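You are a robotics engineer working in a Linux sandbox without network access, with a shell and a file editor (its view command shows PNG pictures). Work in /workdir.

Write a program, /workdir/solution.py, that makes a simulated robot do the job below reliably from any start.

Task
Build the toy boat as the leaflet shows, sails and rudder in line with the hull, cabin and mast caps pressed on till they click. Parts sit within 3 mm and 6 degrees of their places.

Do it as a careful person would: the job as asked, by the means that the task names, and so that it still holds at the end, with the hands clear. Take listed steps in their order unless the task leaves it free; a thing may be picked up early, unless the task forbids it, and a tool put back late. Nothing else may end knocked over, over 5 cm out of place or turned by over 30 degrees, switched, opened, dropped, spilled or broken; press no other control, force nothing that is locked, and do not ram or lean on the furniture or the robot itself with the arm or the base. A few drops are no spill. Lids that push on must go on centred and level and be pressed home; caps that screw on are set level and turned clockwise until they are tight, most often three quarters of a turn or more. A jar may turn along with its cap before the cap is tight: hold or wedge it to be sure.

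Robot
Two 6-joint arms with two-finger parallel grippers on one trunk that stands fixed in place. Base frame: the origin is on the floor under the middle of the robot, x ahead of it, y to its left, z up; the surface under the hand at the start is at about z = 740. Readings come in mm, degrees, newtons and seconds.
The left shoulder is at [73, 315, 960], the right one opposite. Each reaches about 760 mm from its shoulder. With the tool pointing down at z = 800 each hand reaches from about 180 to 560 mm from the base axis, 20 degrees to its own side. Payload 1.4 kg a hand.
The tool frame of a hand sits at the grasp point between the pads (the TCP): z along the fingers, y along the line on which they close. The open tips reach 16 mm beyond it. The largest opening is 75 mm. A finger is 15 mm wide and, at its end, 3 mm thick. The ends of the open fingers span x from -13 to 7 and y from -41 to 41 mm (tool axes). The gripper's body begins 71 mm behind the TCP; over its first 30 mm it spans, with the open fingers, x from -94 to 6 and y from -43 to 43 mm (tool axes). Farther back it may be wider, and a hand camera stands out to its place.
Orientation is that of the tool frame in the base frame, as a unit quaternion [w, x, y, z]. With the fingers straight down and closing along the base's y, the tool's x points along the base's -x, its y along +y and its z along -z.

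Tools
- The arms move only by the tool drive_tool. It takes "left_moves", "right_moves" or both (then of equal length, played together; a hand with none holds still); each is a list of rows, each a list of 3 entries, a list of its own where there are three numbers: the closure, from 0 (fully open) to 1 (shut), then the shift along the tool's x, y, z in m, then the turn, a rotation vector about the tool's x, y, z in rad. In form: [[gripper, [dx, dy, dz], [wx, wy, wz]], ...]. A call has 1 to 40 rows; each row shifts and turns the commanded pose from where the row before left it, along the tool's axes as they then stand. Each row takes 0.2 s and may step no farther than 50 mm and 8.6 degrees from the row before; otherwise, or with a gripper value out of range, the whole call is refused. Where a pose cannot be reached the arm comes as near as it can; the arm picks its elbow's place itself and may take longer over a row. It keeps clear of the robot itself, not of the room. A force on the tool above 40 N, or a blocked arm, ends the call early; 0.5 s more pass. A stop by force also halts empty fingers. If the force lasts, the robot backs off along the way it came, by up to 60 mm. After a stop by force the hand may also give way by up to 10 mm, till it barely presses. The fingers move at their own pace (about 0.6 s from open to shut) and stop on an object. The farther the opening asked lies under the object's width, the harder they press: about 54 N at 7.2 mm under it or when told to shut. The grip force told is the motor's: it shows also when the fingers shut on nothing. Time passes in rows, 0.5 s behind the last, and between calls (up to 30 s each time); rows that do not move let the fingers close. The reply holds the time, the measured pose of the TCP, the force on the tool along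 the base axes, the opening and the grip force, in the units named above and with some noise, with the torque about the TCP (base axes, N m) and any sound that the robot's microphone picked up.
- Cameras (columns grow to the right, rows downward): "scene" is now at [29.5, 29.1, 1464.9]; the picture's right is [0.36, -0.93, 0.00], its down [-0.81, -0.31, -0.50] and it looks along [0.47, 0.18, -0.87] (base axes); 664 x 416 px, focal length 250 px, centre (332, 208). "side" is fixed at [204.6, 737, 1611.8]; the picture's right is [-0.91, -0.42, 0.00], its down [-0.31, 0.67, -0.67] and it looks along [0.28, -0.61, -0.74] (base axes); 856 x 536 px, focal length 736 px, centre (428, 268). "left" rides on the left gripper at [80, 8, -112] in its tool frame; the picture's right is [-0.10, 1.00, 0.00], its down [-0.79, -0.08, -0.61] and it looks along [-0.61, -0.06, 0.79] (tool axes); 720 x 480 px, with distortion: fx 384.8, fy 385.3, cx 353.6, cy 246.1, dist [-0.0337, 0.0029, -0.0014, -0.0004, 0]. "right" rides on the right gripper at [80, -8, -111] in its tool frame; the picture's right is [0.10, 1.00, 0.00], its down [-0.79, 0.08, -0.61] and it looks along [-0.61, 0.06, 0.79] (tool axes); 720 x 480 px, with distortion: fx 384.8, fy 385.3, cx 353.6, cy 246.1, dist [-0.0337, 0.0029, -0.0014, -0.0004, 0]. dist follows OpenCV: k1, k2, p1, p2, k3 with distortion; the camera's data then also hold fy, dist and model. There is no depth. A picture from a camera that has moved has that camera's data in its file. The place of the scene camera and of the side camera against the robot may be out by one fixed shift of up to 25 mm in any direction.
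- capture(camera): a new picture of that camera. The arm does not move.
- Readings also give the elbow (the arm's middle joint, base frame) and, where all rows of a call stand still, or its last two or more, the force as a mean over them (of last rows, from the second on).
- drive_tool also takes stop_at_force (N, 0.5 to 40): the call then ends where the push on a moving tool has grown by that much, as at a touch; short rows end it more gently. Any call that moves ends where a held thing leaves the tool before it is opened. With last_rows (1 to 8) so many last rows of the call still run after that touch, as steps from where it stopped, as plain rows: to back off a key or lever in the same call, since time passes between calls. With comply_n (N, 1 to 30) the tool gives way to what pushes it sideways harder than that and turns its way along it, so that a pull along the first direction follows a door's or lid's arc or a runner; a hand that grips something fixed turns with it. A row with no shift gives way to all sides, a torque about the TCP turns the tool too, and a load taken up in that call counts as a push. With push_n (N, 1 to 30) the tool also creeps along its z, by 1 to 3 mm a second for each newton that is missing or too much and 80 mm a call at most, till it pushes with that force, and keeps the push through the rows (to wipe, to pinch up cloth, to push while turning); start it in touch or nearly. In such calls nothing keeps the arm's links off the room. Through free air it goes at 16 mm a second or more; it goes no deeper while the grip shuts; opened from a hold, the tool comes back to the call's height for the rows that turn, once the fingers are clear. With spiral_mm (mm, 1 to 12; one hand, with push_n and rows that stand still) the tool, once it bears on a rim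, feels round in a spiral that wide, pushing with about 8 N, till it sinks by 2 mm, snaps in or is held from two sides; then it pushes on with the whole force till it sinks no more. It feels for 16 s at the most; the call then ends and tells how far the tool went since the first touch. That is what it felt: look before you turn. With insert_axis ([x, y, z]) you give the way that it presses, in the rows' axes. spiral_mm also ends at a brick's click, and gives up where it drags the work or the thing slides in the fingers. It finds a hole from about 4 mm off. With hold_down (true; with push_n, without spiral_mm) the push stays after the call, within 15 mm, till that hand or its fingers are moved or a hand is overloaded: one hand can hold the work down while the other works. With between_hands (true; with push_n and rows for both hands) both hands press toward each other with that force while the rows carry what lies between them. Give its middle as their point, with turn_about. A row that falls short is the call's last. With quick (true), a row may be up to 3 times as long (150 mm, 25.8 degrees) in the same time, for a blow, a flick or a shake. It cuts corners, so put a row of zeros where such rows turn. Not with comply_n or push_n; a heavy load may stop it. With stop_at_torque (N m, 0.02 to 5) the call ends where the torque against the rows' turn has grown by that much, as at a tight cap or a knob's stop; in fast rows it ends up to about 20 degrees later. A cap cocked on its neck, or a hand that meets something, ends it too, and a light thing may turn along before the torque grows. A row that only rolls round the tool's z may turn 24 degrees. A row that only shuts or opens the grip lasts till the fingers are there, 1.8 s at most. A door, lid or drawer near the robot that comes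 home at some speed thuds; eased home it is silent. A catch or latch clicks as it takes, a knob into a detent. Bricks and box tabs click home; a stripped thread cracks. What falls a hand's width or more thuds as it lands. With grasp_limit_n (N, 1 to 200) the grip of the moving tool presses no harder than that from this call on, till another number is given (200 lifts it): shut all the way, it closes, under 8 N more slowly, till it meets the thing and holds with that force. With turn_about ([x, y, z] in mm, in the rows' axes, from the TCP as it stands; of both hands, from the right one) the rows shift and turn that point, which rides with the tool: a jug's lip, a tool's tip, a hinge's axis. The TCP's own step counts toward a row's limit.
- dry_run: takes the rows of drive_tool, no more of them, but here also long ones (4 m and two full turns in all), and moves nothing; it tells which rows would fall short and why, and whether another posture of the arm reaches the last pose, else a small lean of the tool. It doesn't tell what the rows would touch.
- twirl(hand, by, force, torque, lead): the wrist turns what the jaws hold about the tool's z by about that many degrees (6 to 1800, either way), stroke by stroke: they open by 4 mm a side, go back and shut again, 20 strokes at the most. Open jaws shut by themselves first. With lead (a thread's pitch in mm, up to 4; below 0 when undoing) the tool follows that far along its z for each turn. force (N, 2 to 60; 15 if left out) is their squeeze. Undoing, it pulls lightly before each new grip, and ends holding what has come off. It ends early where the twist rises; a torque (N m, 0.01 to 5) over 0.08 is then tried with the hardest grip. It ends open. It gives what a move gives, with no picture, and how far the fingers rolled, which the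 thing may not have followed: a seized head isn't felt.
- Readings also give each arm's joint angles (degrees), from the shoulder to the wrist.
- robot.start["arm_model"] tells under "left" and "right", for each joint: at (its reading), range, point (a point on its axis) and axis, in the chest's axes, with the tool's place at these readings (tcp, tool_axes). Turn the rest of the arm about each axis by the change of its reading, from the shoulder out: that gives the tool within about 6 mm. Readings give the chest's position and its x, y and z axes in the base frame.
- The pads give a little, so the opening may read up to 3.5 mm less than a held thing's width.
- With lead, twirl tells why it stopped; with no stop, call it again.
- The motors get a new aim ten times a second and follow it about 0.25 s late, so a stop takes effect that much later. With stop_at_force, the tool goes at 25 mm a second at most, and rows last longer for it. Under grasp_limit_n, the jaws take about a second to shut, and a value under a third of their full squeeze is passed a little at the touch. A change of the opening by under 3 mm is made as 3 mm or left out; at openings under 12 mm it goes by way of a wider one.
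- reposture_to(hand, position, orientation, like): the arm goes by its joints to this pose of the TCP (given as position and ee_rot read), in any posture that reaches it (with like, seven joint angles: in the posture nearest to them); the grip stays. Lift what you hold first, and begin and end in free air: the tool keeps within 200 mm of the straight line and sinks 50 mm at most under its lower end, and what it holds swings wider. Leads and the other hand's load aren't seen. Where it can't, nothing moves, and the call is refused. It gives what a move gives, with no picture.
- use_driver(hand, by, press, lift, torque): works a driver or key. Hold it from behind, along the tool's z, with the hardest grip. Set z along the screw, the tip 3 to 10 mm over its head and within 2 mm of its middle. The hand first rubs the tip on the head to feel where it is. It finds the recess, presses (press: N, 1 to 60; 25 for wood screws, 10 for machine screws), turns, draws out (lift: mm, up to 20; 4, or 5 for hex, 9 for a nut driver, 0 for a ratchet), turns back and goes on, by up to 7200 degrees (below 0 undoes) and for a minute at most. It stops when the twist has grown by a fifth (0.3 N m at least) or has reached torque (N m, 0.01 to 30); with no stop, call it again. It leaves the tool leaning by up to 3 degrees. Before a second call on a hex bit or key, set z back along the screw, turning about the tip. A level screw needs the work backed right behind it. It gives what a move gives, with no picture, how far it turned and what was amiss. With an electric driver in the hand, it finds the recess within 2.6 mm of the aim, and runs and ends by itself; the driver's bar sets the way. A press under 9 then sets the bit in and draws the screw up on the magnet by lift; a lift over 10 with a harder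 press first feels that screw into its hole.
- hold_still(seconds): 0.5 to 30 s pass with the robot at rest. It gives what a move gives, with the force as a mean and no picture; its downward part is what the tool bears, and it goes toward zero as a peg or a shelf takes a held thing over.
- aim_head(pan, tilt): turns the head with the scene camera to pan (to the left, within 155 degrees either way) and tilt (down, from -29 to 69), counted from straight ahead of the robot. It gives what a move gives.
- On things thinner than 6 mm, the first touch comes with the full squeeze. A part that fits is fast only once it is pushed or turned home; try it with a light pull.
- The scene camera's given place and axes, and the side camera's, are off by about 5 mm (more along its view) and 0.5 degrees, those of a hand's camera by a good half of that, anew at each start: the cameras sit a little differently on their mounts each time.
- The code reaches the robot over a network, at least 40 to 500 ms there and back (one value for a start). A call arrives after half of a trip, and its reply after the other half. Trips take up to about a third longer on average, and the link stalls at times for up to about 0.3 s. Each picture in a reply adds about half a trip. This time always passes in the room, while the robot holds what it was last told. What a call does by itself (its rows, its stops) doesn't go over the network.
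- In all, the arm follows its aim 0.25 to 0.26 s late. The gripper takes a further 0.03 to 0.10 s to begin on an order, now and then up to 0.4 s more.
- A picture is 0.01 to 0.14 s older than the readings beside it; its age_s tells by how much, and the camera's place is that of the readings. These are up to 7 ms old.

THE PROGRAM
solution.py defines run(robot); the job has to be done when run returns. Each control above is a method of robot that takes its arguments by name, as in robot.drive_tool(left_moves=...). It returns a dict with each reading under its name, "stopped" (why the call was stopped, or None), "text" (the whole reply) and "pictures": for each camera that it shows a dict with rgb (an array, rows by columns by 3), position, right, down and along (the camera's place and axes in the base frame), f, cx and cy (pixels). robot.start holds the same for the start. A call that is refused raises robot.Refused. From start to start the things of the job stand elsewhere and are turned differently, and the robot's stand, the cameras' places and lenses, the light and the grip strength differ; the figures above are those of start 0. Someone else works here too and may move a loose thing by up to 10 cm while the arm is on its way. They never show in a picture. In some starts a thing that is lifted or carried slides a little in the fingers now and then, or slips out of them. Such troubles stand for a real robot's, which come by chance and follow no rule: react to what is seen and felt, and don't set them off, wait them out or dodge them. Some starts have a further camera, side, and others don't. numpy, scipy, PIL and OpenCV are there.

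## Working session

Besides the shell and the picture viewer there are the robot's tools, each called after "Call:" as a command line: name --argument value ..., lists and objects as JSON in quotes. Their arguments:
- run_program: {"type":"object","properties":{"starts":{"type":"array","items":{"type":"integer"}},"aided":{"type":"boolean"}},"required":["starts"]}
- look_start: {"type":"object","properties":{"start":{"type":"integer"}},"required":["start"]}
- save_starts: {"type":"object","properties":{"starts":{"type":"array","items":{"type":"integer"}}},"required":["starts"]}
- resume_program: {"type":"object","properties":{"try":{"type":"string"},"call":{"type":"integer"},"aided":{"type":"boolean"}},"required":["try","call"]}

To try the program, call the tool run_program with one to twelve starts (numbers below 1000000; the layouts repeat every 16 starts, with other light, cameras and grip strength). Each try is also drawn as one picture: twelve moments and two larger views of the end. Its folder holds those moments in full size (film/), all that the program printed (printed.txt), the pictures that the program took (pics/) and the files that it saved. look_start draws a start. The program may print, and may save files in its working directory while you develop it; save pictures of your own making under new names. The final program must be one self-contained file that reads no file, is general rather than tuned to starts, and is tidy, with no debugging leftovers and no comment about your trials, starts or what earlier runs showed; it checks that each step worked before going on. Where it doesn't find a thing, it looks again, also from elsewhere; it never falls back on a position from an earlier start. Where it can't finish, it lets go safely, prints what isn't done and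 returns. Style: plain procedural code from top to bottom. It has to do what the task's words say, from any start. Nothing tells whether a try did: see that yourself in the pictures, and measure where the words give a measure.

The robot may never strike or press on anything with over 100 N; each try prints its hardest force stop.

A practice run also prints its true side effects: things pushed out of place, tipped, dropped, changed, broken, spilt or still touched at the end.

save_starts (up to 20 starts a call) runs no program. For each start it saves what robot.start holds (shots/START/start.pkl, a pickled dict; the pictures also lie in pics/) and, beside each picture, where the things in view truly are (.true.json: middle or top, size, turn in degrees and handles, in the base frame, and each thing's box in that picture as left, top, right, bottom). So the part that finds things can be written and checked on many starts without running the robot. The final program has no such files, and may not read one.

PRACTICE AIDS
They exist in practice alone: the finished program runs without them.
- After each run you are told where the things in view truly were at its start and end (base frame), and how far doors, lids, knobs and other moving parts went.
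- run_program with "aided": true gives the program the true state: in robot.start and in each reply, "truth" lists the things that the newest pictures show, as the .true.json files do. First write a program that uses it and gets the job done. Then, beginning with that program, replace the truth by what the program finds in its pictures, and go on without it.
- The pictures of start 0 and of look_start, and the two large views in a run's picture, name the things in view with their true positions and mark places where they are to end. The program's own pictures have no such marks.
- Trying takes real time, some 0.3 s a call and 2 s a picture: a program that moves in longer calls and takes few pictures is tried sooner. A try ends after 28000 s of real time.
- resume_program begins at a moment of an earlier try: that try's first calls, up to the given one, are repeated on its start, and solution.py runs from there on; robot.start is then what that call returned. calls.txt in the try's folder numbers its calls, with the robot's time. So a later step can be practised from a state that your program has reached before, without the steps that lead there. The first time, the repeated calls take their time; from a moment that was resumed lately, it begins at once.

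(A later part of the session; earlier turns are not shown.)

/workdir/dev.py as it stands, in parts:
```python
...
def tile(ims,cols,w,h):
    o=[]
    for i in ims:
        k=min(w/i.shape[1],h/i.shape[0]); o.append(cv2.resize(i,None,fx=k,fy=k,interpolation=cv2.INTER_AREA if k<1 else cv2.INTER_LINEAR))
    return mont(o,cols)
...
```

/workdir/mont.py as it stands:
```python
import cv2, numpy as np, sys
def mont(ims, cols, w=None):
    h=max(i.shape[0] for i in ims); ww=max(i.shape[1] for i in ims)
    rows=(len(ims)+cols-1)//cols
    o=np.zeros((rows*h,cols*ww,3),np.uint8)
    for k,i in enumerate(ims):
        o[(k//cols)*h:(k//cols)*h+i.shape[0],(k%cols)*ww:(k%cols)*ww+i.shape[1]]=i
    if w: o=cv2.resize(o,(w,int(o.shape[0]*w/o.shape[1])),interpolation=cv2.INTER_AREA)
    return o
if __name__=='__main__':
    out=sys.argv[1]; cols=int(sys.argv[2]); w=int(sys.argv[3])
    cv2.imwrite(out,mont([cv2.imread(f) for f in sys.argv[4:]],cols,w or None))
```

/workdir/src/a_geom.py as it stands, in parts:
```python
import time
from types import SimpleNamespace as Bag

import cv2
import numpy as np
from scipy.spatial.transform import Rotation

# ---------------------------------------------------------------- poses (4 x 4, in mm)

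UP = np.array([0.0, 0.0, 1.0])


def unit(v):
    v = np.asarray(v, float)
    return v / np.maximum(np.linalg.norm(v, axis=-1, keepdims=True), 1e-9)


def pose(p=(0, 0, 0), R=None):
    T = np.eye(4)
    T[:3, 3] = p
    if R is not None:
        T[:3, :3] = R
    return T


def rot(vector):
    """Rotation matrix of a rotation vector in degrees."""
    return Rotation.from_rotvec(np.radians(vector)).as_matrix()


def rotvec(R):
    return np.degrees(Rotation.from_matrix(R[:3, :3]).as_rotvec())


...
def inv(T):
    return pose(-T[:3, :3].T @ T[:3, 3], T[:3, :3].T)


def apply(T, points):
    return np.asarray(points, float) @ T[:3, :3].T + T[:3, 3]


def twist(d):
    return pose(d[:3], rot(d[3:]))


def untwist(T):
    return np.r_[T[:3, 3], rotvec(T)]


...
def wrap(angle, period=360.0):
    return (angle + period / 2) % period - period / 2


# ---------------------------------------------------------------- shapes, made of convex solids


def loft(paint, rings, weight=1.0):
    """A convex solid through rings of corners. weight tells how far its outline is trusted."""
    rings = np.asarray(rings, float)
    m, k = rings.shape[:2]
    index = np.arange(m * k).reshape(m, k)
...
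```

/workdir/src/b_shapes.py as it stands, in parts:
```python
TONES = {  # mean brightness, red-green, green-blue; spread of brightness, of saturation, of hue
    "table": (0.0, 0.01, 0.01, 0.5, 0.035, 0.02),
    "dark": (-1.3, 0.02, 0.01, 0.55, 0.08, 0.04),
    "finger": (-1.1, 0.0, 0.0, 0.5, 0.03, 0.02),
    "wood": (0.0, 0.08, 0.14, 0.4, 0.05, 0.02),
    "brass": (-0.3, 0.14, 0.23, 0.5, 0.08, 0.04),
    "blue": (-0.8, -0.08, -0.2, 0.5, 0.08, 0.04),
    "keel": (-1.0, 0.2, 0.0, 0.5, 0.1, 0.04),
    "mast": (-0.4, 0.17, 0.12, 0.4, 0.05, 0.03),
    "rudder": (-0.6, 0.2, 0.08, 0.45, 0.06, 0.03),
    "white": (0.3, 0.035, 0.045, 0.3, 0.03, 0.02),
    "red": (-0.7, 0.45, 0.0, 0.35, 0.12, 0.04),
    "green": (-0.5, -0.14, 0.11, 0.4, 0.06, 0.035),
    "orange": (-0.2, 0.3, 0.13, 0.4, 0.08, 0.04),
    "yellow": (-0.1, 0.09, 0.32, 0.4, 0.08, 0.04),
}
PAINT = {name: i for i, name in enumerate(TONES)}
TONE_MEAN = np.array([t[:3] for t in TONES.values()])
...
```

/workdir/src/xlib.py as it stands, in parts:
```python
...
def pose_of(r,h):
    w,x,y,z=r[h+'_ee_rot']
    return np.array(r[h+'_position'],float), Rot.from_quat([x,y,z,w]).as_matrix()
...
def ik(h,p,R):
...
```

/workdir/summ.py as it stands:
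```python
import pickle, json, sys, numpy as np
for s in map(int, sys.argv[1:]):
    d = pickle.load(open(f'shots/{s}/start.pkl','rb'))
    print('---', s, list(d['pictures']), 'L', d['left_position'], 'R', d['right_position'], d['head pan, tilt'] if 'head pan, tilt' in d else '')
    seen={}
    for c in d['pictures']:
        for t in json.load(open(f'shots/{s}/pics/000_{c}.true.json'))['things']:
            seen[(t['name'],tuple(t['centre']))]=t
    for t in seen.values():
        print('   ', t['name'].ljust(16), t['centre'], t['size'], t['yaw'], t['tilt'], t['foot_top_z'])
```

View /workdir/start0/pics/000_scene.png

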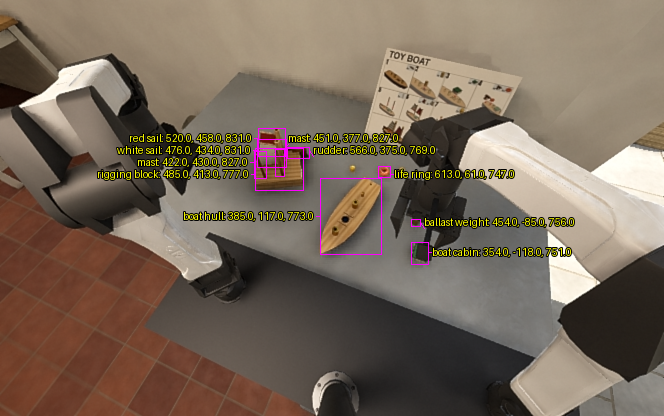

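View /workdir/start0/pics/000_side.png

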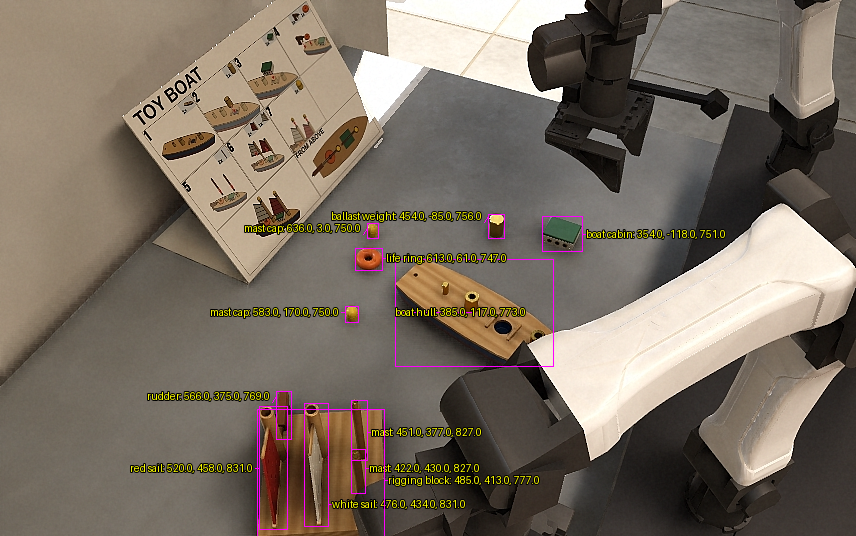

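```bash
cd /workdir && python summ.py $(seq 0 15) | grep -v leaflet | cut -c1-120 | awk '{$1=$1};1' | sed 's/\[[0-9. ,]*\] \(-\?[0-9.]*\) [0-9.]* [0-9.]*$/\1/' | head -150; cat cal2.py; cat src/e3.py
```

```text
--- 0 ['scene', 'right', 'left', 'side'] L [207.1, 518.4, 973.5] R [270.6, -43.4, 973.2] [21.1, 60.0]
boat hull [385.0, 117.0, 773.0] [300.0, 92.0, 66.0] 167.0 0 [740.0, 806.0]
ballast weight [454.0, -85.0, 756.0] [24.0, 24.0, 33.0] 90.0 0 [740.0, 773.0]
life ring [613.0, 61.0, 747.0] [41.0, 41.0, 15.0] 44.0 0 [740.0, 755.0]
rudder [566.0, 375.0, 769.0] [76.0, 12.0, 50.0] 119.0 2 [743.0, 796.0]
mast [422.0, 430.0, 827.0] [10.0, 10.0, 150.0] -61.0 0 [752.0, 902.0]
white sail [476.0, 434.0, 831.0] [99.0, 16.0, 108.0] -61.0 1 [776.0, 886.0]
mast [451.0, 377.0, 827.0] [10.0, 10.0, 150.0] -61.0 0 [752.0, 902.0]
red sail [520.0, 458.0, 831.0] [99.0, 16.0, 108.0] -61.0 1 [776.0, 886.0]
boat cabin [354.0, -118.0, 751.0] [52.0, 44.0, 22.0] 179.0 0 [740.0, 762.0]
mast cap [583.0, 170.0, 750.0] [18.0, 18.0, 20.0] -165.0 0 [740.0, 760.0]
mast cap [636.0, 3.0, 750.0] [18.0, 18.0, 20.0] -10.0 0 [740.0, 760.0]
rigging block [485.0, 413.0, 777.0] [156.0, 145.0, 74.0] -61.0 0 [740.0, 814.0]
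--- 1 ['scene', 'right', 'left', 'side'] L [242.5, 483.4, 1024.9] R [277.2, -438.4, 1022.0] [-2.4, 55.8]
boat hull [453.0, 102.0, 773.0] [300.0, 92.0, 66.0] -12.0 0 [740.0, 806.0]
ballast weight [683.0, -97.0, 756.0] [24.0, 24.0, 33.0] 103.0 0 [740.0, 773.0]
life ring [528.0, -118.0, 747.0] [41.0, 41.0, 15.0] 29.0 0 [740.0, 755.0]
rudder [544.0, 262.0, 769.0] [76.0, 12.0, 50.0] 89.0 2 [743.0, 796.0]
mast [447.0, 382.0, 827.0] [10.0, 10.0, 150.0] -91.0 0 [752.0, 902.0]
white sail [496.0, 359.0, 831.0] [99.0, 16.0, 108.0] -91.0 1 [776.0, 886.0]
mast [445.0, 322.0, 827.0] [10.0, 10.0, 150.0] -91.0 0 [752.0, 902.0]
red sail [546.0, 357.0, 831.0] [99.0, 16.0, 108.0] -91.0 1 [776.0, 886.0]
boat cabin [640.0, -33.0, 751.0] [52.0, 44.0, 22.0] -69.0 0 [740.0, 762.0]
mast cap [540.0, -27.0, 750.0] [18.0, 18.0, 20.0] 151.0 0 [740.0, 760.0]
mast cap [654.0, -364.0, 750.0] [18.0, 18.0, 20.0] -161.0 0 [740.0, 760.0]
rigging block [493.0, 336.0, 777.0] [156.0, 145.0, 74.0] -91.0 0 [740.0, 814.0]
--- 2 ['scene', 'right', 'left', 'side'] L [258.1, 467.1, 971.8] R [263.5, -76.9, 1008.0] [4.4, 58.0]
boat hull [530.0, 24.0, 773.0] [300.0, 92.0, 66.0] 146.0 0 [740.0, 806.0]
ballast weight [323.0, -77.0, 756.0] [24.0, 24.0, 33.0] -56.0 0 [740.0, 773.0]
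life ring [311.0, -247.0, 747.0] [41.0, 41.0, 15.0] -121.0 0 [740.0, 755.0]
rudder [547.0, 207.0, 769.0] [76.0, 12.0, 50.0] 58.0 2 [743.0, 796.0]
mast [524.0, 360.0, 827.0] [10.0, 10.0, 150.0] -122.0 0 [752.0, 902.0]
white sail [555.0, 315.0, 831.0] [99.0, 16.0, 108.0] -122.0 1 [776.0, 886.0]
mast [492.0, 309.0, 827.0] [10.0, 10.0, 150.0] -122.0 0 [752.0, 902.0]
red sail [597.0, 288.0, 831.0] [99.0, 16.0, 108.0] -122.0 1 [776.0, 886.0]
boat cabin [506.0, -249.0, 751.0] [52.0, 44.0, 22.0] 126.0 0 [740.0, 762.0]
mast cap [566.0, -255.0, 750.0] [18.0, 18.0, 20.0] 94.0 0 [740.0, 760.0]
mast cap [516.0, -131.0, 750.0] [18.0, 18.0, 20.0] 157.0 0 [740.0, 760.0]
rigging block [540.0, 297.0, 777.0] [156.0, 145.0, 74.0] -122.0 0 [740.0, 814.0]
--- 3 ['scene', 'right', 'left', 'side'] L [297.0, 261.3, 1025.9] R [306.2, -375.4, 970.1] [20.2, 60.4]
boat hull [440.0, 220.0, 773.0] [300.0, 92.0, 66.0] 38.0 0 [740.0, 806.0]
ballast weight [493.0, -80.0, 756.0] [24.0, 24.0, 33.0] -23.0 0 [740.0, 773.0]
life ring [379.0, -58.0, 747.0] [41.0, 41.0, 15.0] 117.0 0 [740.0, 755.0]
rudder [441.0, 410.0, 769.0] [76.0, 12.0, 50.0] 56.0 2 [743.0, 796.0]
mast [425.0, 563.0, 827.0] [10.0, 10.0, 150.0] -124.0 0 [752.0, 902.0]
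white sail [454.0, 517.0, 831.0] [99.0, 16.0, 108.0] -124.0 1 [776.0, 886.0]
mast [391.0, 514.0, 827.0] [10.0, 10.0, 150.0] -124.0 0 [752.0, 902.0]
red sail [495.0, 489.0, 831.0] [99.0, 16.0, 108.0] -124.0 1 [776.0, 886.0]
boat cabin [589.0, 9.0, 751.0] [52.0, 44.0, 22.0] 115.0 0 [740.0, 762.0]
mast cap [421.0, -201.0, 750.0] [18.0, 18.0, 20.0] -138.0 0 [740.0, 760.0]
mast cap [609.0, -132.0, 750.0] [18.0, 18.0, 20.0] -158.0 0 [740.0, 760.0]
rigging block [439.0, 500.0, 777.0] [156.0, 145.0, 74.0] -124.0 0 [740.0, 814.0]
--- 4 ['scene', 'right', 'left', 'side'] L [285.1, 422.9, 971.8] R [322.3, -227.4, 973.1] [-2.1, 56.9]
boat hull [579.0, -14.0, 773.0] [300.0, 92.0, 66.0] 7.0 0 [740.0, 806.0]
ballast weight [334.0, -126.0, 756.0] [24.0, 24.0, 33.0] -1.0 0 [740.0, 773.0]
life ring [568.0, -459.0, 747.0] [41.0, 41.0, 15.0] 172.0 0 [740.0, 755.0]
rudder [606.0, 127.0, 769.0] [76.0, 12.0, 50.0] 106.0 2 [743.0, 796.0]
mast [478.0, 212.0, 827.0] [10.0, 10.0, 150.0] -74.0 0 [752.0, 902.0]
white sail [532.0, 204.0, 831.0] [99.0, 16.0, 108.0] -74.0 1 [776.0, 886.0]
mast [494.0, 154.0, 827.0] [10.0, 10.0, 150.0] -74.0 0 [752.0, 902.0]
red sail [580.0, 218.0, 831.0] [99.0, 16.0, 108.0] -74.0 1 [776.0, 886.0]
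boat cabin [552.0, -189.0, 751.0] [52.0, 44.0, 22.0] 0.0 0 [740.0, 762.0]
mast cap [445.0, -159.0, 750.0] [18.0, 18.0, 20.0] -64.0 0 [740.0, 760.0]
mast cap [537.0, -360.0, 750.0] [18.0, 18.0, 20.0] -171.0 0 [740.0, 760.0]
rigging block [536.0, 182.0, 777.0] [156.0, 145.0, 74.0] -74.0 0 [740.0, 814.0]
--- 5 ['scene', 'right', 'left', 'side'] L [272.4, 447.8, 972.2] R [249.1, -476.3, 972.2] [-14.9, 55.1]
boat hull [500.0, -79.0, 773.0] [300.0, 92.0, 66.0] -104.0 0 [740.0, 806.0]
ballast weight [525.0, -286.0, 756.0] [24.0, 24.0, 33.0] 121.0 0 [740.0, 773.0]
life ring [647.0, -373.0, 747.0] [41.0, 41.0, 15.0] 67.0 0 [740.0, 755.0]
rudder [454.0, 167.0, 769.0] [76.0, 12.0, 50.0] 60.0 2 [743.0, 796.0]
mast [425.0, 318.0, 827.0] [10.0, 10.0, 150.0] -120.0 0 [752.0, 902.0]
white sail [458.0, 274.0, 831.0] [99.0, 16.0, 108.0] -120.0 1 [776.0, 886.0]
mast [396.0, 266.0, 827.0] [10.0, 10.0, 150.0] -120.0 0 [752.0, 902.0]
red sail [501.0, 250.0, 831.0] [99.0, 16.0, 108.0] -120.0 1 [776.0, 886.0]
boat cabin [398.0, -352.0, 751.0] [52.0, 44.0, 22.0] -164.0 0 [740.0, 762.0]
mast cap [580.0, -366.0, 750.0] [18.0, 18.0, 20.0] -134.0 0 [740.0, 760.0]
mast cap [664.0, 2.0, 750.0] [18.0, 18.0, 20.0] -27.0 0 [740.0, 760.0]
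rigging block [445.0, 256.0, 777.0] [156.0, 145.0, 74.0] -120.0 0 [740.0, 814.0]
--- 6 ['scene', 'right', 'left', 'side'] L [317.0, 107.5, 972.9] R [242.9, -482.3, 1005.2] [13.3, 60.0]
boat hull [539.0, -35.0, 773.0] [300.0, 92.0, 66.0] 70.0 0 [740.0, 806.0]
ballast weight [364.0, 46.0, 756.0] [24.0, 24.0, 33.0] 120.0 0 [740.0, 773.0]
life ring [286.0, -319.0, 747.0] [41.0, 41.0, 15.0] 16.0 0 [740.0, 755.0]
rudder [420.0, 213.0, 769.0] [76.0, 12.0, 50.0] 56.0 2 [743.0, 796.0]
mast [403.0, 366.0, 827.0] [10.0, 10.0, 150.0] -124.0 0 [752.0, 902.0]
white sail [432.0, 320.0, 831.0] [99.0, 16.0, 108.0] -124.0 1 [776.0, 886.0]
mast [370.0, 317.0, 827.0] [10.0, 10.0, 150.0] -124.0 0 [752.0, 902.0]
red sail [473.0, 292.0, 831.0] [99.0, 16.0, 108.0] -124.0 1 [776.0, 886.0]
boat cabin [554.0, -362.0, 751.0] [52.0, 44.0, 22.0] -59.0 0 [740.0, 762.0]
mast cap [547.0, -230.0, 750.0] [18.0, 18.0, 20.0] 90.0 0 [740.0, 760.0]
mast cap [587.0, -248.0, 750.0] [18.0, 18.0, 20.0] -75.0 0 [740.0, 760.0]
rigging block [417.0, 302.0, 777.0] [156.0, 145.0, 74.0] -124.0 0 [740.0, 814.0]
--- 7 ['scene', 'right', 'left', 'side'] L [271.1, 448.9, 972.9] R [296.1, -154.7, 972.9] [0.2, 60.9]
boat hull [387.0, -274.0, 773.0] [300.0, 92.0, 66.0] -144.0 0 [740.0, 806.0]
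ballast weight [531.0, 88.0, 756.0] [24.0, 24.0, 33.0] 38.0 0 [740.0, 773.0]
life ring [565.0, -8.0, 747.0] [41.0, 41.0, 15.0] 125.0 0 [740.0, 755.0]
rudder [456.0, 222.0, 769.0] [76.0, 12.0, 50.0] 57.0 2 [743.0, 796.0]
mast [435.0, 375.0, 827.0] [10.0, 10.0, 150.0] -123.0 0 [752.0, 902.0]
white sail [465.0, 329.0, 831.0] [99.0, 16.0, 108.0] -123.0 1 [776.0, 886.0]
mast [403.0, 324.0, 827.0] [10.0, 10.0, 150.0] -123.0 0 [752.0, 902.0]
red sail [508.0, 302.0, 831.0] [99.0, 16.0, 108.0] -123.0 1 [776.0, 886.0]
boat cabin [682.0, -317.0, 751.0] [52.0, 44.0, 22.0] -3.0 0 [740.0, 762.0]
mast cap [468.0, -9.0, 750.0] [18.0, 18.0, 20.0] 170.0 0 [740.0, 760.0]
mast cap [647.0, -80.0, 750.0] [18.0, 18.0, 20.0] 160.0 0 [740.0, 760.0]
rigging block [451.0, 311.0, 777.0] [156.0, 145.0, 74.0] -123.0 0 [740.0, 814.0]
--- 8 ['scene', 'right', 'left', 'side'] L [221.8, 505.9, 1006.8] R [290.6, -414.2, 996.9] [10.5, 59.4]
boat hull [609.0, 38.0, 773.0] [300.0, 92.0, 66.0] 100.0 0 [740.0, 806.0]
ballast weight [488.0, 9.0, 756.0] [24.0, 24.0, 33.0] -76.0 0 [740.0, 773.0]
life ring [465.0, 207.0, 747.0] [41.0, 41.0, 15.0] -139.0 0 [740.0, 755.0]
rudder [593.0, 338.0, 769.0] [76.0, 12.0, 50.0] 130.0 2 [743.0, 796.0]
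mast [441.0, 364.0, 827.0] [10.0, 10.0, 150.0] -50.0 0 [752.0, 902.0]
white sail [494.0, 379.0, 831.0] [99.0, 16.0, 108.0] -50.0 1 [776.0, 886.0]
mast [480.0, 318.0, 827.0] [10.0, 10.0, 150.0] -50.0 0 [752.0, 902.0]
red sail [532.0, 411.0, 831.0] [99.0, 16.0, 108.0] -50.0 1 [776.0, 886.0]
boat cabin [401.0, -224.0, 751.0] [52.0, 44.0, 22.0] 29.0 0 [740.0, 762.0]
mast cap [544.0, -323.0, 750.0] [18.0, 18.0, 20.0] 79.0 0 [740.0, 760.0]
mast cap [435.0, 64.0, 750.0] [18.0, 18.0, 20.0] 177.0 0 [740.0, 760.0]
rigging block [507.0, 360.0, 777.0] [156.0, 145.0, 74.0] -50.0 0 [740.0, 814.0]
--- 9 ['scene', 'right', 'left', 'side'] L [297.2, 151.0, 1029.2] R [313.2, -116.5, 971.8] [8.5, 57.0]
boat hull [532.0, -50.0, 773.0] [300.0, 92.0, 66.0] -91.0 0 [740.0, 806.0]
ballast weight [416.0, 111.0, 756.0] [24.0, 24.0, 33.0] -176.0 0 [740.0, 773.0]
life ring [584.0, -238.0, 747.0] [41.0, 41.0, 15.0] -174.0 0 [740.0, 755.0]
rudder [404.0, 186.0, 769.0] [76.0, 12.0, 50.0] 57.0 2 [743.0, 796.0]
mast [384.0, 340.0, 827.0] [10.0, 10.0, 150.0] -123.0 0 [752.0, 902.0]
white sail [414.0, 294.0, 831.0] [99.0, 16.0, 108.0] -123.0 1 [776.0, 886.0]
mast [351.0, 289.0, 827.0] [10.0, 10.0, 150.0] -123.0 0 [752.0, 902.0]
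red sail [456.0, 266.0, 831.0] [99.0, 16.0, 108.0] -123.0 1 [776.0, 886.0]
boat cabin [501.0, -297.0, 751.0] [52.0, 44.0, 22.0] -170.0 0 [740.0, 762.0]
mast cap [670.0, 18.0, 750.0] [18.0, 18.0, 20.0] -179.0 0 [740.0, 760.0]
mast cap [315.0, 50.0, 750.0] [18.0, 18.0, 20.0] 161.0 0 [740.0, 760.0]
rigging block [399.0, 276.0, 777.0] [156.0, 145.0, 74.0] -123.0 0 [740.0, 814.0]
--- 10 ['scene', 'right', 'left', 'side'] L [322.5, 316.8, 973.1] R [307.2, -374.6, 972.0] [25.6, 53.2]
boat hull [410.0, 215.0, 773.0] [300.0, 92.0, 66.0] 28.0 0 [740.0, 806.0]
ballast weight [610.0, 259.0, 756.0] [24.0, 24.0, 33.0] 40.0 0 [740.0, 773.0]
life ring [608.0, 53.0, 747.0] [41.0, 41.0, 15.0] 141.0 0 [740.0, 755.0]
rudder [545.0, 462.0, 769.0] [76.0, 12.0, 50.0] 119.0 2 [743.0, 796.0]
mast [401.0, 517.0, 827.0] [10.0, 10.0, 150.0] -61.0 0 [752.0, 902.0]
white sail [455.0, 522.0, 831.0] [99.0, 16.0, 108.0] -61.0 1 [776.0, 886.0]
mast [430.0, 465.0, 827.0] [10.0, 10.0, 150.0] -61.0 0 [752.0, 902.0]
red sail [499.0, 546.0, 831.0] [99.0, 16.0, 108.0] -61.0 1 [776.0, 886.0]
boat cabin [647.0, -60.0, 751.0] [52.0, 44.0, 22.0] -38.0 0 [740.0, 762.0]
mast cap [428.0, 42.0, 750.0] [18.0, 18.0, 20.0] -128.0 0 [740.0, 760.0]
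mast cap [446.0, -28.0, 750.0] [18.0, 18.0, 20.0] 62.0 0 [740.0, 760.0]
rigging block [464.0, 501.0, 777.0] [156.0, 145.0, 74.0] -61.0 0 [740.0, 814.0]
--- 11 ['scene', 'right', 'left', 'side'] L [168.6, 536.8, 1013.3] R [313.0, -358.4, 969.8] [22.2, 59.6]
boat hull [333.0, 219.0, 773.0] [300.0, 92.0, 66.0] -98.0 0 [740.0, 806.0]
ballast weight [460.0, 44.0, 756.0] [24.0, 24.0, 33.0] -54.0 0 [740.0, 773.0]
life ring [563.0, 70.0, 747.0] [41.0, 41.0, 15.0] -76.0 0 [740.0, 755.0]
rudder [556.0, 530.0, 769.0] [76.0, 12.0, 50.0] 123.0 2 [743.0, 796.0]
mast [408.0, 575.0, 827.0] [10.0, 10.0, 150.0] -57.0 0 [752.0, 902.0]
white sail [462.0, 584.0, 831.0] [99.0, 16.0, 108.0] -57.0 1 [776.0, 886.0]
from dev import *
sys.path.insert(0,'src'); import xlib
from scipy.optimize import least_squares
out=[o for o in pickle.load(open('cal1.pkl','rb')) if o['s']>.7 and (o['tag']=='cal' or o['i']%5==0)]
def com(h,q):
    # potential energy per unit masses -> torques
    def U(q):
        a=np.radians(q); z1=264*np.cos(a[1]); z2=z1+252*np.cos(a[1]+a[2]-np.radians(13.8))
        p,R=xlib.fk(h,q); g=p+R@[-30,0,-110]
        return 1.2*z1/2+1.0*(z1+z2)/2+.5*z2+1.0*g[2]
    return np.array([(U(q+np.eye(6)[j]*.01)-U(q))/np.radians(.01) for j in range(6)])*9.81e-3
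for o in out: o['tau']=-com(o['h'],o['q']); o['C']=inv(pose(*xlib.fk(o['h'],o['q'])))@o['T0']
def run(use,label):
    n=6+6+6+6+6
    def res(x,show=False):
        H=placed(385,117,740)@twist(np.r_[x[0],x[1],0,0,0,x[2]])@placed(-385,-117,-740); r=[]
        for o in out:
            y=x[3:3+n] if o['h']=='left' else x[3+n:]
            q=o['q']+y[:6]+y[6:12]*o['tau']+y[12:18]*np.tanh(o['tau']/.05)
            B=placed(60,xlib.SIDE[o['h']]*300,920)
            tool=B@twist(y[24:30])@inv(B)@pose(*xlib.fk(o['h'],q)); T=tool@o['C']@twist(y[18:24]); Tm=H@o['T']
            E=Tm@inv(T); r.append(np.r_[apply(E,tool[:3,3])-tool[:3,3],rotvec(E)*4])
        r=np.array(r)
        if show: return r
        sig=np.r_[[4]*6,[use[0]]*6,[use[1]]*6,[3]*3,[.4]*3,[use[2]*5]*3,[use[2]]*3]
        return np.r_[r.ravel(),x[:3]/.5,x[3:]/np.r_[sig,sig]]
    s=least_squares(res,np.zeros(3+2*n),loss='soft_l1'); r=res(s.x,True); print(label,'hull',s.x[:3])
    for k,h in enumerate(('left','right')):
        m=np.array([o['h']==h for o in out]); y=s.x[3+k*n:3+(k+1)*n]
        print(' ',h,'med abs',np.median(np.abs(r[m]),0)*1.48/[1,1,1,4,4,4],'\n    off',y[:6],'comp',y[6:12],'play',y[12:18],'\n    cam',y[18:24],'base',y[24:])
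run((1e-3,1e-3,1e-3),'offsets'); run((1,1e-3,1e-3),'+compliance'); run((1,1,1e-3),'+play'); run((1,1,1),'+base')
print(np.array([o['tau'] for o in out]).std(0),np.array([o['tau'] for o in out]).mean(0))
def run(robot):
    x=X(robot); rng=np.random.default_rng(1)
    t=truth(robot.start,'boat hull')[0]; H=np.array(t['centre'])
    park={'left':([200,560,980],down(60,10)),'right':([200,-560,980],down(-60,10))}
    for h in SIDE: x.go(h,*park[h])
    for h in SIDE:
        for g in (0,.4,.7,.85,1,0):
            x.go(h,park[h][0],g=g,still=5); x.cap(h,'finger')
    for h in ('right','left'):
        n=0
        x.go(h,[300,SIDE[h]*250,980],down(-SIDE[h]*30,15))
        while n<22:
            yaw=-SIDE[h]*rng.uniform(-70,140); pitch=rng.uniform(-15,50); roll=rng.uniform(-25,25)
            p,R=view(h,H+rng.normal(0,30,3)*[1,1,0],rng.uniform(220,400),yaw,pitch,rng.uniform(15,25),roll)
            cam=p+R@[80,0,-110]
            if ik(h,p,R) is None or p[2]<(860 if h=='right' else 900) or cam[2]<920 or p[1]>260 or cam[1]>290: continue
            p0,R0=x.cmd[h]; rv=Rot.from_matrix(R0.T@R).as_rotvec()
            if any(ik(h,p0+(p-p0)*k,R0@Rot.from_rotvec(rv*k).as_matrix()) is None for k in np.linspace(0,1,8)): continue
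            x.go(h,p,R,tag='cal'); x.cap(h,'cal'); n+=1
        if h=='right':
            p,R=view(h,H+[0,-20,10],230,40,25); x.go(h,(p+x.cmd[h][0])/2+[0,0,30]); x.go(h,p,R); x.cap(h,'step')
            for ax in np.eye(3):
                for k in (1,2,3,4,5,4,3,2,1,0):
                    x.go(h,p+ax*k,R,tag='step',still=1); x.cap(h,'step')
                for k in (30,-30):
                    x.go(h,p+ax*k*(.5 if ax[2] else 1),R); x.go(h,p,R,tag='hyst'); x.cap(h,'hyst')
        x.go(h,[300,SIDE[h]*250,980],down(-SIDE[h]*30,15))
        x.go(h,*park[h])
    # the grippers seen from outside
    x.go('right',[330,-150,900],down(80,30),g=.5); 
    for yaw,pitch,p in [(0,0,[330,30,900]),(-90,0,[340,30,900]),(-45,0,[340,30,900])]:
        x.go('left',[330,200,960],down(yaw,pitch),g=.5)
        x.go('left',p,down(yaw,pitch)); x.cap('right','outside'); x.cap('left','outside')
    x.save()
```

```bash
cd /workdir && cat > lag.py <<'E'
from dev import *
sys.path.insert(0,'src'); import xlib
L=pickle.load(open('runs/005_start0/log.pkl','rb'))
print(L[3]['text'])
prev={}
for i,r in enumerate(L):
    if 'right_position' not in r: continue
    for h in('left','right'):
        qc=xlib.ik(h,*r['cmd'][h]); qm=xlib.ik(h,*xlib.pose_of(r,h))
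        if qc is None or qm is None: continue
        if h in prev and np.abs(qc-prev[h]).max()>1e-3 and h=='right' and r['tag'] in('cal','step') and i<135:
            print(r['tag'],'dq',np.round(qc-prev[h],1),'lag',qm-qc,'F',r[h+'_contact_force'])
        prev[h]=qc
E
python lag.py
```

```text
time_s: 8.9
left_position: [199.0, 559.2, 980.6]
left_ee_rot: [0.073, -0.496, 0.864, 0.042]
left_contact_force: [-0.2, 0.2, -0.6]
left_mean force: [-0.04, -0.66, 0.02]
left_wrist_torque: [-0.01, 0.02, -0.03]
left_opening: 74.9
left_gripper_force: 0.0
left_joint angles: [-61.7, 5.4, 0.0, 97.9, 67.0, 89.6, -1.9]
left_elbow: [80.9, 338.9, 1223.0]
right_position: [197.6, -558.8, 978.7]
right_ee_rot: [0.074, 0.501, 0.861, -0.045]
right_contact_force: [-0.2, 1.2, -1.7]
right_mean force: [-1.11, 2.34, -1.05]
right_wrist_torque: [-0.01, -0.02, -0.06]
right_opening: 74.9
right_gripper_force: 0.0
right_joint angles: [-61.8, 4.9, 0.0, 98.9, 66.2, 90.0, -1.5]
right_elbow: [80.1, -337.0, 1222.9]
left joints allow a turn about the tool's z of: [120.0, -120.0]
chest position: [-0.1, 0.1, 959.9]
chest axes: [[1.0, 0.0, 0.0], [0.0, 1.0, 0.0], [0.0, 0.0, 1.0]]
head pan, tilt: [21.1, 60.0]
cal dq [ 33.7  23.9 -20.6 -10.9 -10.3 -40.5] lag [ 0.1  -0.01 -0.2  -0.27  0.26  0.96] F [-2.9, -1.7, -0.2]
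cal dq [ -1.5  39.1 -56.   33.6  10.1 113.2] lag [-0.05  0.66 -1.29 -4.3   0.13 -0.22] F [2.5, 2.9, -0.5]
cal dq [  5.7 -45.6  84.7 -68.9   0.8 -89.3] lag [ 0.14 -0.1   0.17  0.14  0.32  0.47] F [2.5, 2.9, -0.2]
cal dq [ -2.2  40.3 -60.1  30.7 -19.1 -17.7] lag [ 0.04 -0.39  0.19 -0.12  0.23  0.64] F [-3.8, -3.1, -0.5]
cal dq [ -7.2  -6.2  11.3  14.6  -6.4 -29.4] lag [-0.09  0.21  0.07 -0.2   0.08  0.35] F [3.0, 1.8, -0.8]
cal dq [ 50.4 -28.3  36.6 -24.3  75.2 134.5] lag [-0.13 -0.23  0.19 -0.06 -0.51  0.07] F [0.1, -3.2, -0.1]
cal dq [-55.3  17.9 -34.9  24.  -67.2   4. ] lag [-0.19 -0.47  0.83 -0.75  0.02 -0.3 ] F [-3.5, -2.1, -1.2]
cal dq [ 30.7  12.2 -20.1  13.5  38.5 -72.5] lag [-0.13  0.69 -1.23  1.02 -0.53  0.49] F [0.3, 1.3, -0.4]
cal dq [  3.4 -11.9  29.2 -33.    7.5  18.1] lag [-0.01  0.2  -0.1   0.29 -0.41  0.12] F [0.8, 5.2, -0.1]
cal dq [-27.1 -16.2  23.   -7.8 -28.9  99.3] lag [ 0.1   0.32 -0.45  0.8   0.3  -0.15] F [2.7, 2.1, -0.1]
cal dq [   7.8    5.8    0.5   -6.     3.4 -163.1] lag [-0.07 -0.16  0.25  0.18  0.    0.56] F [1.3, 2.9, -0.7]
cal dq [  1.2  19.5 -30.3  10.1   2.5 127.4] lag [-0.18 -0.53  0.49 -0.28 -0.05  0.16] F [-2.5, -3.8, 0.3]
cal dq [  7.2 -22.4   2.3  28.9   1.7 -48.2] lag [-0.04 -0.04  0.18 -0.32 -0.14  0.72] F [2.3, 1.8, -0.1]
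cal dq [ -11.5   35.7  -34.     4.1  -14.5 -106.5] lag [-0.08 -0.37  0.23 -0.25  0.22  0.53] F [-4.1, -3.1, -0.6]
cal dq [ -6.7 -18.3  26.   -9.1 -15.5   2.1] lag [ 0.02 -0.27  0.66 -0.1   0.46  0.32] F [3.7, 3.2, 1.5]
cal dq [ 26.5 -40.5  67.  -60.   38.5  74.3] lag [ 0.16  0.15 -0.12  0.61  0.41  0.14] F [1.5, 2.7, 0.7]
cal dq [-30.4  57.2 -95.6  72.9 -36.6 -48.1] lag [-0.26 -1.82  3.74 -2.27  0.22  0.53] F [-4.7, -3.6, -1.0]
cal dq [ 41.9 -35.8  50.3 -13.2  52.2  93. ] lag [-0.29 -0.12 -0.63  0.41 -0.55 -0.04] F [0.0, 0.2, 1.5]
cal dq [-34.1  16.  -12.5 -12.3 -38.6  37.4] lag [-0.18 -0.3   0.01  0.14  0.38 -0.28] F [-3.5, -3.5, -0.7]
cal dq [ -5.6  28.6 -52.6  32.3   3.5 -26.9] lag [-0.38 -2.23  4.02 -3.93 -0.37  0.26] F [-6.1, -5.3, -2.5]
cal dq [ 26.6 -30.9  54.2 -28.   34.7  20.5] lag [-0.16 -0.19  0.15  0.53 -0.43  0.25] F [1.3, 4.0, 0.4]
cal dq [-18.4 -30.4  36.  -27.5 -29.3 -67.2] lag [ 0.11 -0.4   0.56 -0.03  0.6   1.16] F [1.2, 1.0, -0.2]
step dq [-0.1  0.1 -0.2  0.1 -0.  -0.1] lag [-0.21 -0.51  0.48 -0.27 -0.16 -0.11] F [-2.4, -3.6, -0.2]
step dq [-0.1  0.1 -0.2  0.1 -0.  -0.1] lag [-0.11 -0.65  0.67 -0.32 -0.11 -0.01] F [-0.7, -2.5, -0.2]
step dq [-0.1  0.1 -0.2  0.1 -0.  -0.1] lag [-0.06 -0.48  0.18  0.02 -0.1   0.03] F [0.6, 0.8, 0.4]
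step dq [-0.1  0.1 -0.2  0.1 -0.  -0.1] lag [-0.1  -0.42  0.26 -0.06  0.01  0.12] F [-3.7, -2.6, -0.8]
step dq [-0.1  0.1 -0.2  0.1 -0.  -0.1] lag [ 0.   -0.52  0.41 -0.09  0.05  0.22] F [-2.9, -2.5, -0.5]
step dq [ 0.1 -0.1  0.2 -0.1  0.   0.1] lag [-0.1  -0.39  0.2  -0.02  0.01  0.12] F [-1.0, -2.4, 0.7]
step dq [ 0.1 -0.1  0.2 -0.1  0.   0.1] lag [-0.12 -0.44  0.47 -0.15 -0.03  0.23] F [1.8, 3.4, 0.5]
step dq [ 0.1 -0.1  0.2 -0.1  0.   0.1] lag [-0.07 -0.28  0.49 -0.06 -0.03  0.33] F [2.2, 2.4, -0.1]
step dq [ 0.1 -0.1  0.2 -0.1  0.   0.1] lag [-0.13 -0.2   0.49  0.02 -0.05  0.17] F [2.6, 3.9, 0.1]
step dq [ 0.1 -0.1  0.2 -0.1  0.   0.1] lag [-0.14 -0.21  0.41  0.11 -0.05  0.16] F [2.6, 3.4, 0.7]
step dq [ 0.1  0.2 -0.3  0.1  0.   0.1] lag [-0.12 -0.71  0.87 -0.49  0.35  0.61] F [-1.8, -2.7, -0.4]
step dq [ 0.1  0.2 -0.3  0.1  0.   0.1] lag [-0.13 -0.56  0.63 -0.47  0.25  0.62] F [-2.4, -3.0, -0.5]
step dq [ 0.1  0.2 -0.3  0.1  0.   0.1] lag [-0.13 -0.63  0.75 -0.52  0.22  0.52] F [-2.9, -3.3, 0.2]
step dq [ 0.1  0.2 -0.3  0.1  0.   0.1] lag [-0.14 -0.64  0.82 -0.57  0.22  0.51] F [-2.0, -2.6, -1.7]
step dq [ 0.1  0.2 -0.3  0.1  0.   0.1] lag [-0.09 -0.43  0.37 -0.35  0.21  0.41] F [-2.3, -2.9, -0.9]
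step dq [-0.1 -0.2  0.3 -0.1 -0.  -0.1] lag [-0.09 -0.32  0.36 -0.34  0.16  0.47] F [1.7, 1.4, 0.9]
step dq [-0.1 -0.2  0.3 -0.1 -0.  -0.1] lag [-0.1  -0.33  0.67 -0.32  0.24  0.56] F [2.1, 2.3, 0.1]
step dq [-0.1 -0.2  0.3 -0.1 -0.  -0.1] lag [-0.03 -0.15  0.37 -0.2   0.27  0.63] F [1.8, 2.3, -0.9]
step dq [-0.1 -0.2  0.3 -0.1 -0.  -0.1] lag [-0.01 -0.16  0.52  0.    0.35  0.69] F [2.4, 3.4, -0.2]
step dq [-0.1 -0.2  0.3 -0.1 -0.  -0.1] lag [ 0.04 -0.21  0.46  0.12  0.37  0.74] F [2.6, 2.9, 1.4]
step dq [ 0.  -0.1 -0.1  0.2  0.   0. ] lag [-0.06 -0.57  0.76 -0.55  0.02  0.26] F [-1.1, -3.0, -0.6]
step dq [ 0.  -0.1 -0.1  0.2  0.   0. ] lag [-0.13 -0.43  0.65 -0.5  -0.05  0.32] F [-2.0, -2.5, -0.3]
step dq [ 0.  -0.1 -0.1  0.2  0.   0. ] lag [-0.05 -0.42  0.62 -0.41  0.06  0.27] F [-2.4, -1.2, -0.8]
step dq [ 0.  -0.1 -0.1  0.2  0.   0. ] lag [-0.12 -0.37  0.66 -0.51  0.05  0.31] F [-0.7, -1.4, -1.1]
```

```bash
cd /workdir && python - <<'E'
import pickle,numpy as np
for s in (0,1,5,9,14,17,33,81):
    d=pickle.load(open(f'shots/{s}/start.pkl','rb')); print(s,d['chest position'],d['chest axes'][0],list(d['pictures']),d['left_opening'])
print([k for k in d]); print({k:v for k,v in d['pictures']['left'].items() if k!='rgb'}); print({k:v for k,v in d['pictures']['scene'].items() if k!='rgb'})
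E
mkdir -p old && cp -r src old/src_v0 && cp dev.py old/dev_v0.py && mv blockfit.py cal1.py cal2.py fingerfit.py hullfit.py partfit.py lag.py old/ && rm -f *.pkl && mv src/e[123].py old/
python - <<'E'
import re
s=open('/workdir/src/a_geom.py').read()
s=s.replace('''import time
from types import SimpleNamespace as Bag

import cv2
import numpy as np
from scipy.spatial.transform import Rotation
''','''import cv2
import numpy as np
from scipy.spatial.transform import Rotation


class Bag:
    """A plain record."""

    def __init__(self, **fields):
        self.__dict__.update(fields)


class Trouble(Exception):
    """A step could not be done."""

''')
s=s.replace('''    T = np.eye(4)
    T[:3, 3] = p
    if R is not None:
        T[:3, :3] = R
    return T
''','''    T = np.tile(np.eye(4), np.broadcast_shapes(np.shape(p)[:-1], np.shape(R)[:-2]) + (1, 1))
    T[..., :3, 3], T[..., :3, :3] = p, R
    return T
''').replace('def pose(p=(0, 0, 0), R=None):','def pose(p=(0, 0, 0), R=np.eye(3)):')
s=s.replace('''    return Rotation.from_rotvec(np.radians(vector)).as_matrix()''','''    return Rotation.from_rotvec(np.radians(vector).reshape(-1, 3)).as_matrix().reshape(np.shape(vector) + (3,))''')
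s=s.replace('Rotation.from_matrix(R[:3, :3])','Rotation.from_matrix(R[..., :3, :3])')
s=s.replace('''    return pose(-T[:3, :3].T @ T[:3, 3], T[:3, :3].T)''','''    return np.linalg.inv(T)''')
s=s.replace('''    return np.asarray(points, float) @ T[:3, :3].T + T[:3, 3]''','''    """Points carried by a pose, or a set of points carried by each of many poses."""
    return np.asarray(points, float) @ T[..., :3, :3].swapaxes(-1, -2) + (T[:3, 3] if T.ndim == 2 else T[..., None, :3, 3])''')
s=s.replace('''    return pose(d[:3], rot(d[3:]))''','''    d = np.asarray(d, float)
    return pose(d[..., :3], rot(d[..., 3:]))''')
s=s.replace('''    return np.r_[T[:3, 3], rotvec(T)]''','''    return np.concatenate([T[..., :3, 3], rotvec(T)], -1)''')
s=s.replace('''    return (angle + period / 2) % period - period / 2
''','''    return (angle + period / 2) % period - period / 2


def grid(*axes):
    return np.stack(np.meshgrid(*axes, indexing="ij"), -1).reshape(-1, len(axes)).astype(float)


def span(limit, step):
    return np.arange(-int(limit / step), int(limit / step) + 1) * step
''')
open('/workdir/src/a_geom.py','w').write(s)
s=open('/workdir/src/b_shapes.py').read()
a=s.index('TONES = {'); b=s.index('PAINT =')
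s='''TONES = {  # mean brightness, red-green, green-blue; spread of brightness, of saturation, of hue
    "table": (0.0, 0.005, 0.005, 0.4, 0.025, 0.015),
    "dark": (-1.35, 0.08, 0.06, 0.55, 0.1, 0.06),
    "finger": (-1.0, 0.015, 0.015, 0.55, 0.03, 0.02),
    "wood": (0.0, 0.092, 0.122, 0.42, 0.04, 0.02),
    "brass": (-0.45, 0.13, 0.23, 0.5, 0.085, 0.055),
    "blue": (-1.0, -0.062, -0.135, 0.45, 0.07, 0.035),
    "keel": (-1.2, 0.26, 0.012, 0.45, 0.08, 0.03),
    "mast": (-0.55, 0.19, 0.148, 0.35, 0.04, 0.024),
    "rudder": (-0.75, 0.2, 0.12, 0.48, 0.055, 0.024),
    "white": (0.15, 0.023, 0.038, 0.35, 0.025, 0.014),
    "red": (-0.7, 0.46, 0.035, 0.35, 0.08, 0.03),
    "green": (-0.38, -0.15, 0.12, 0.38, 0.07, 0.03),
    "orange": (-0.15, 0.28, 0.14, 0.48, 0.085, 0.035),
    "yellow": (-0.1, 0.094, 0.28, 0.42, 0.06, 0.03),
}
'''+s[b:]
open('/workdir/src/b_shapes.py','w').write(s)
E
```

```text
0 [-0.1, 0.1, 959.9] [1.0, -0.0004, 0.0] ['scene', 'right', 'left', 'side'] 74.9
1 [0.2, 0.0, 960.1] [1.0, -0.0004, 0.0] ['scene', 'right', 'left', 'side'] 74.9
5 [0.1, 0.2, 960.0] [1.0, -0.0004, 0.0] ['scene', 'right', 'left', 'side'] 75.1
9 [-0.1, 0.2, 959.9] [1.0, -0.0004, 0.0] ['scene', 'right', 'left', 'side'] 75.0
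14 [-0.0, -0.0, 960.0] [1.0, 0.0, 0.0] ['scene', 'right', 'left', 'side'] 75.1
17 [0.1, 0.1, 960.0] [1.0, -0.0004, 0.0] ['scene', 'right', 'left', 'side'] 75.0
33 [-0.1, 0.0, 960.1] [1.0, -0.0004, 0.0] ['scene', 'right', 'left', 'side'] 75.0
81 [0.2, 0.0, 960.1] [1.0, 0.0, 0.0] ['scene', 'right', 'left', 'side'] 75.0
['stopped', 'text', 'time_s', 'left_position', 'left_ee_rot', 'left_contact_force', 'left_wrist_torque', 'left_opening', 'left_gripper_force', 'left_joint angles', 'left_elbow', 'right_position', 'right_ee_rot', 'right_contact_force', 'right_wrist_torque', 'right_opening', 'right_gripper_force', 'right_joint angles', 'right_elbow', 'chest position', 'chest axes', 'head pan, tilt', 'pictures', 'arm_model']
{'position': array([ 161.5,  488.1, 1082.2]), 'right': array([0.0935, 0.9956, 0.0055]), 'down': array([ 0.7886, -0.0775,  0.61  ]), 'along': array([ 0.6077, -0.0527, -0.7924]), 'f': 384.8, 'cx': 353.6, 'cy': 246.1, 'fy': 385.3, 'dist': array([-0.0337,  0.0029, -0.0014, -0.0004,  0.    ]), 'model': 'radial', 'age_s': 0.081}
{'position': array([ 3.8700e+01, -3.0000e-01,  1.4684e+03]), 'right': array([-0.0038, -1.    ,  0.    ]), 'down': array([-0.8435,  0.0032, -0.5372]), 'along': array([ 0.5372, -0.002 , -0.8435]), 'f': 307.3, 'cx': 332.0, 'cy': 208.0, 'age_s': 0.082}
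```

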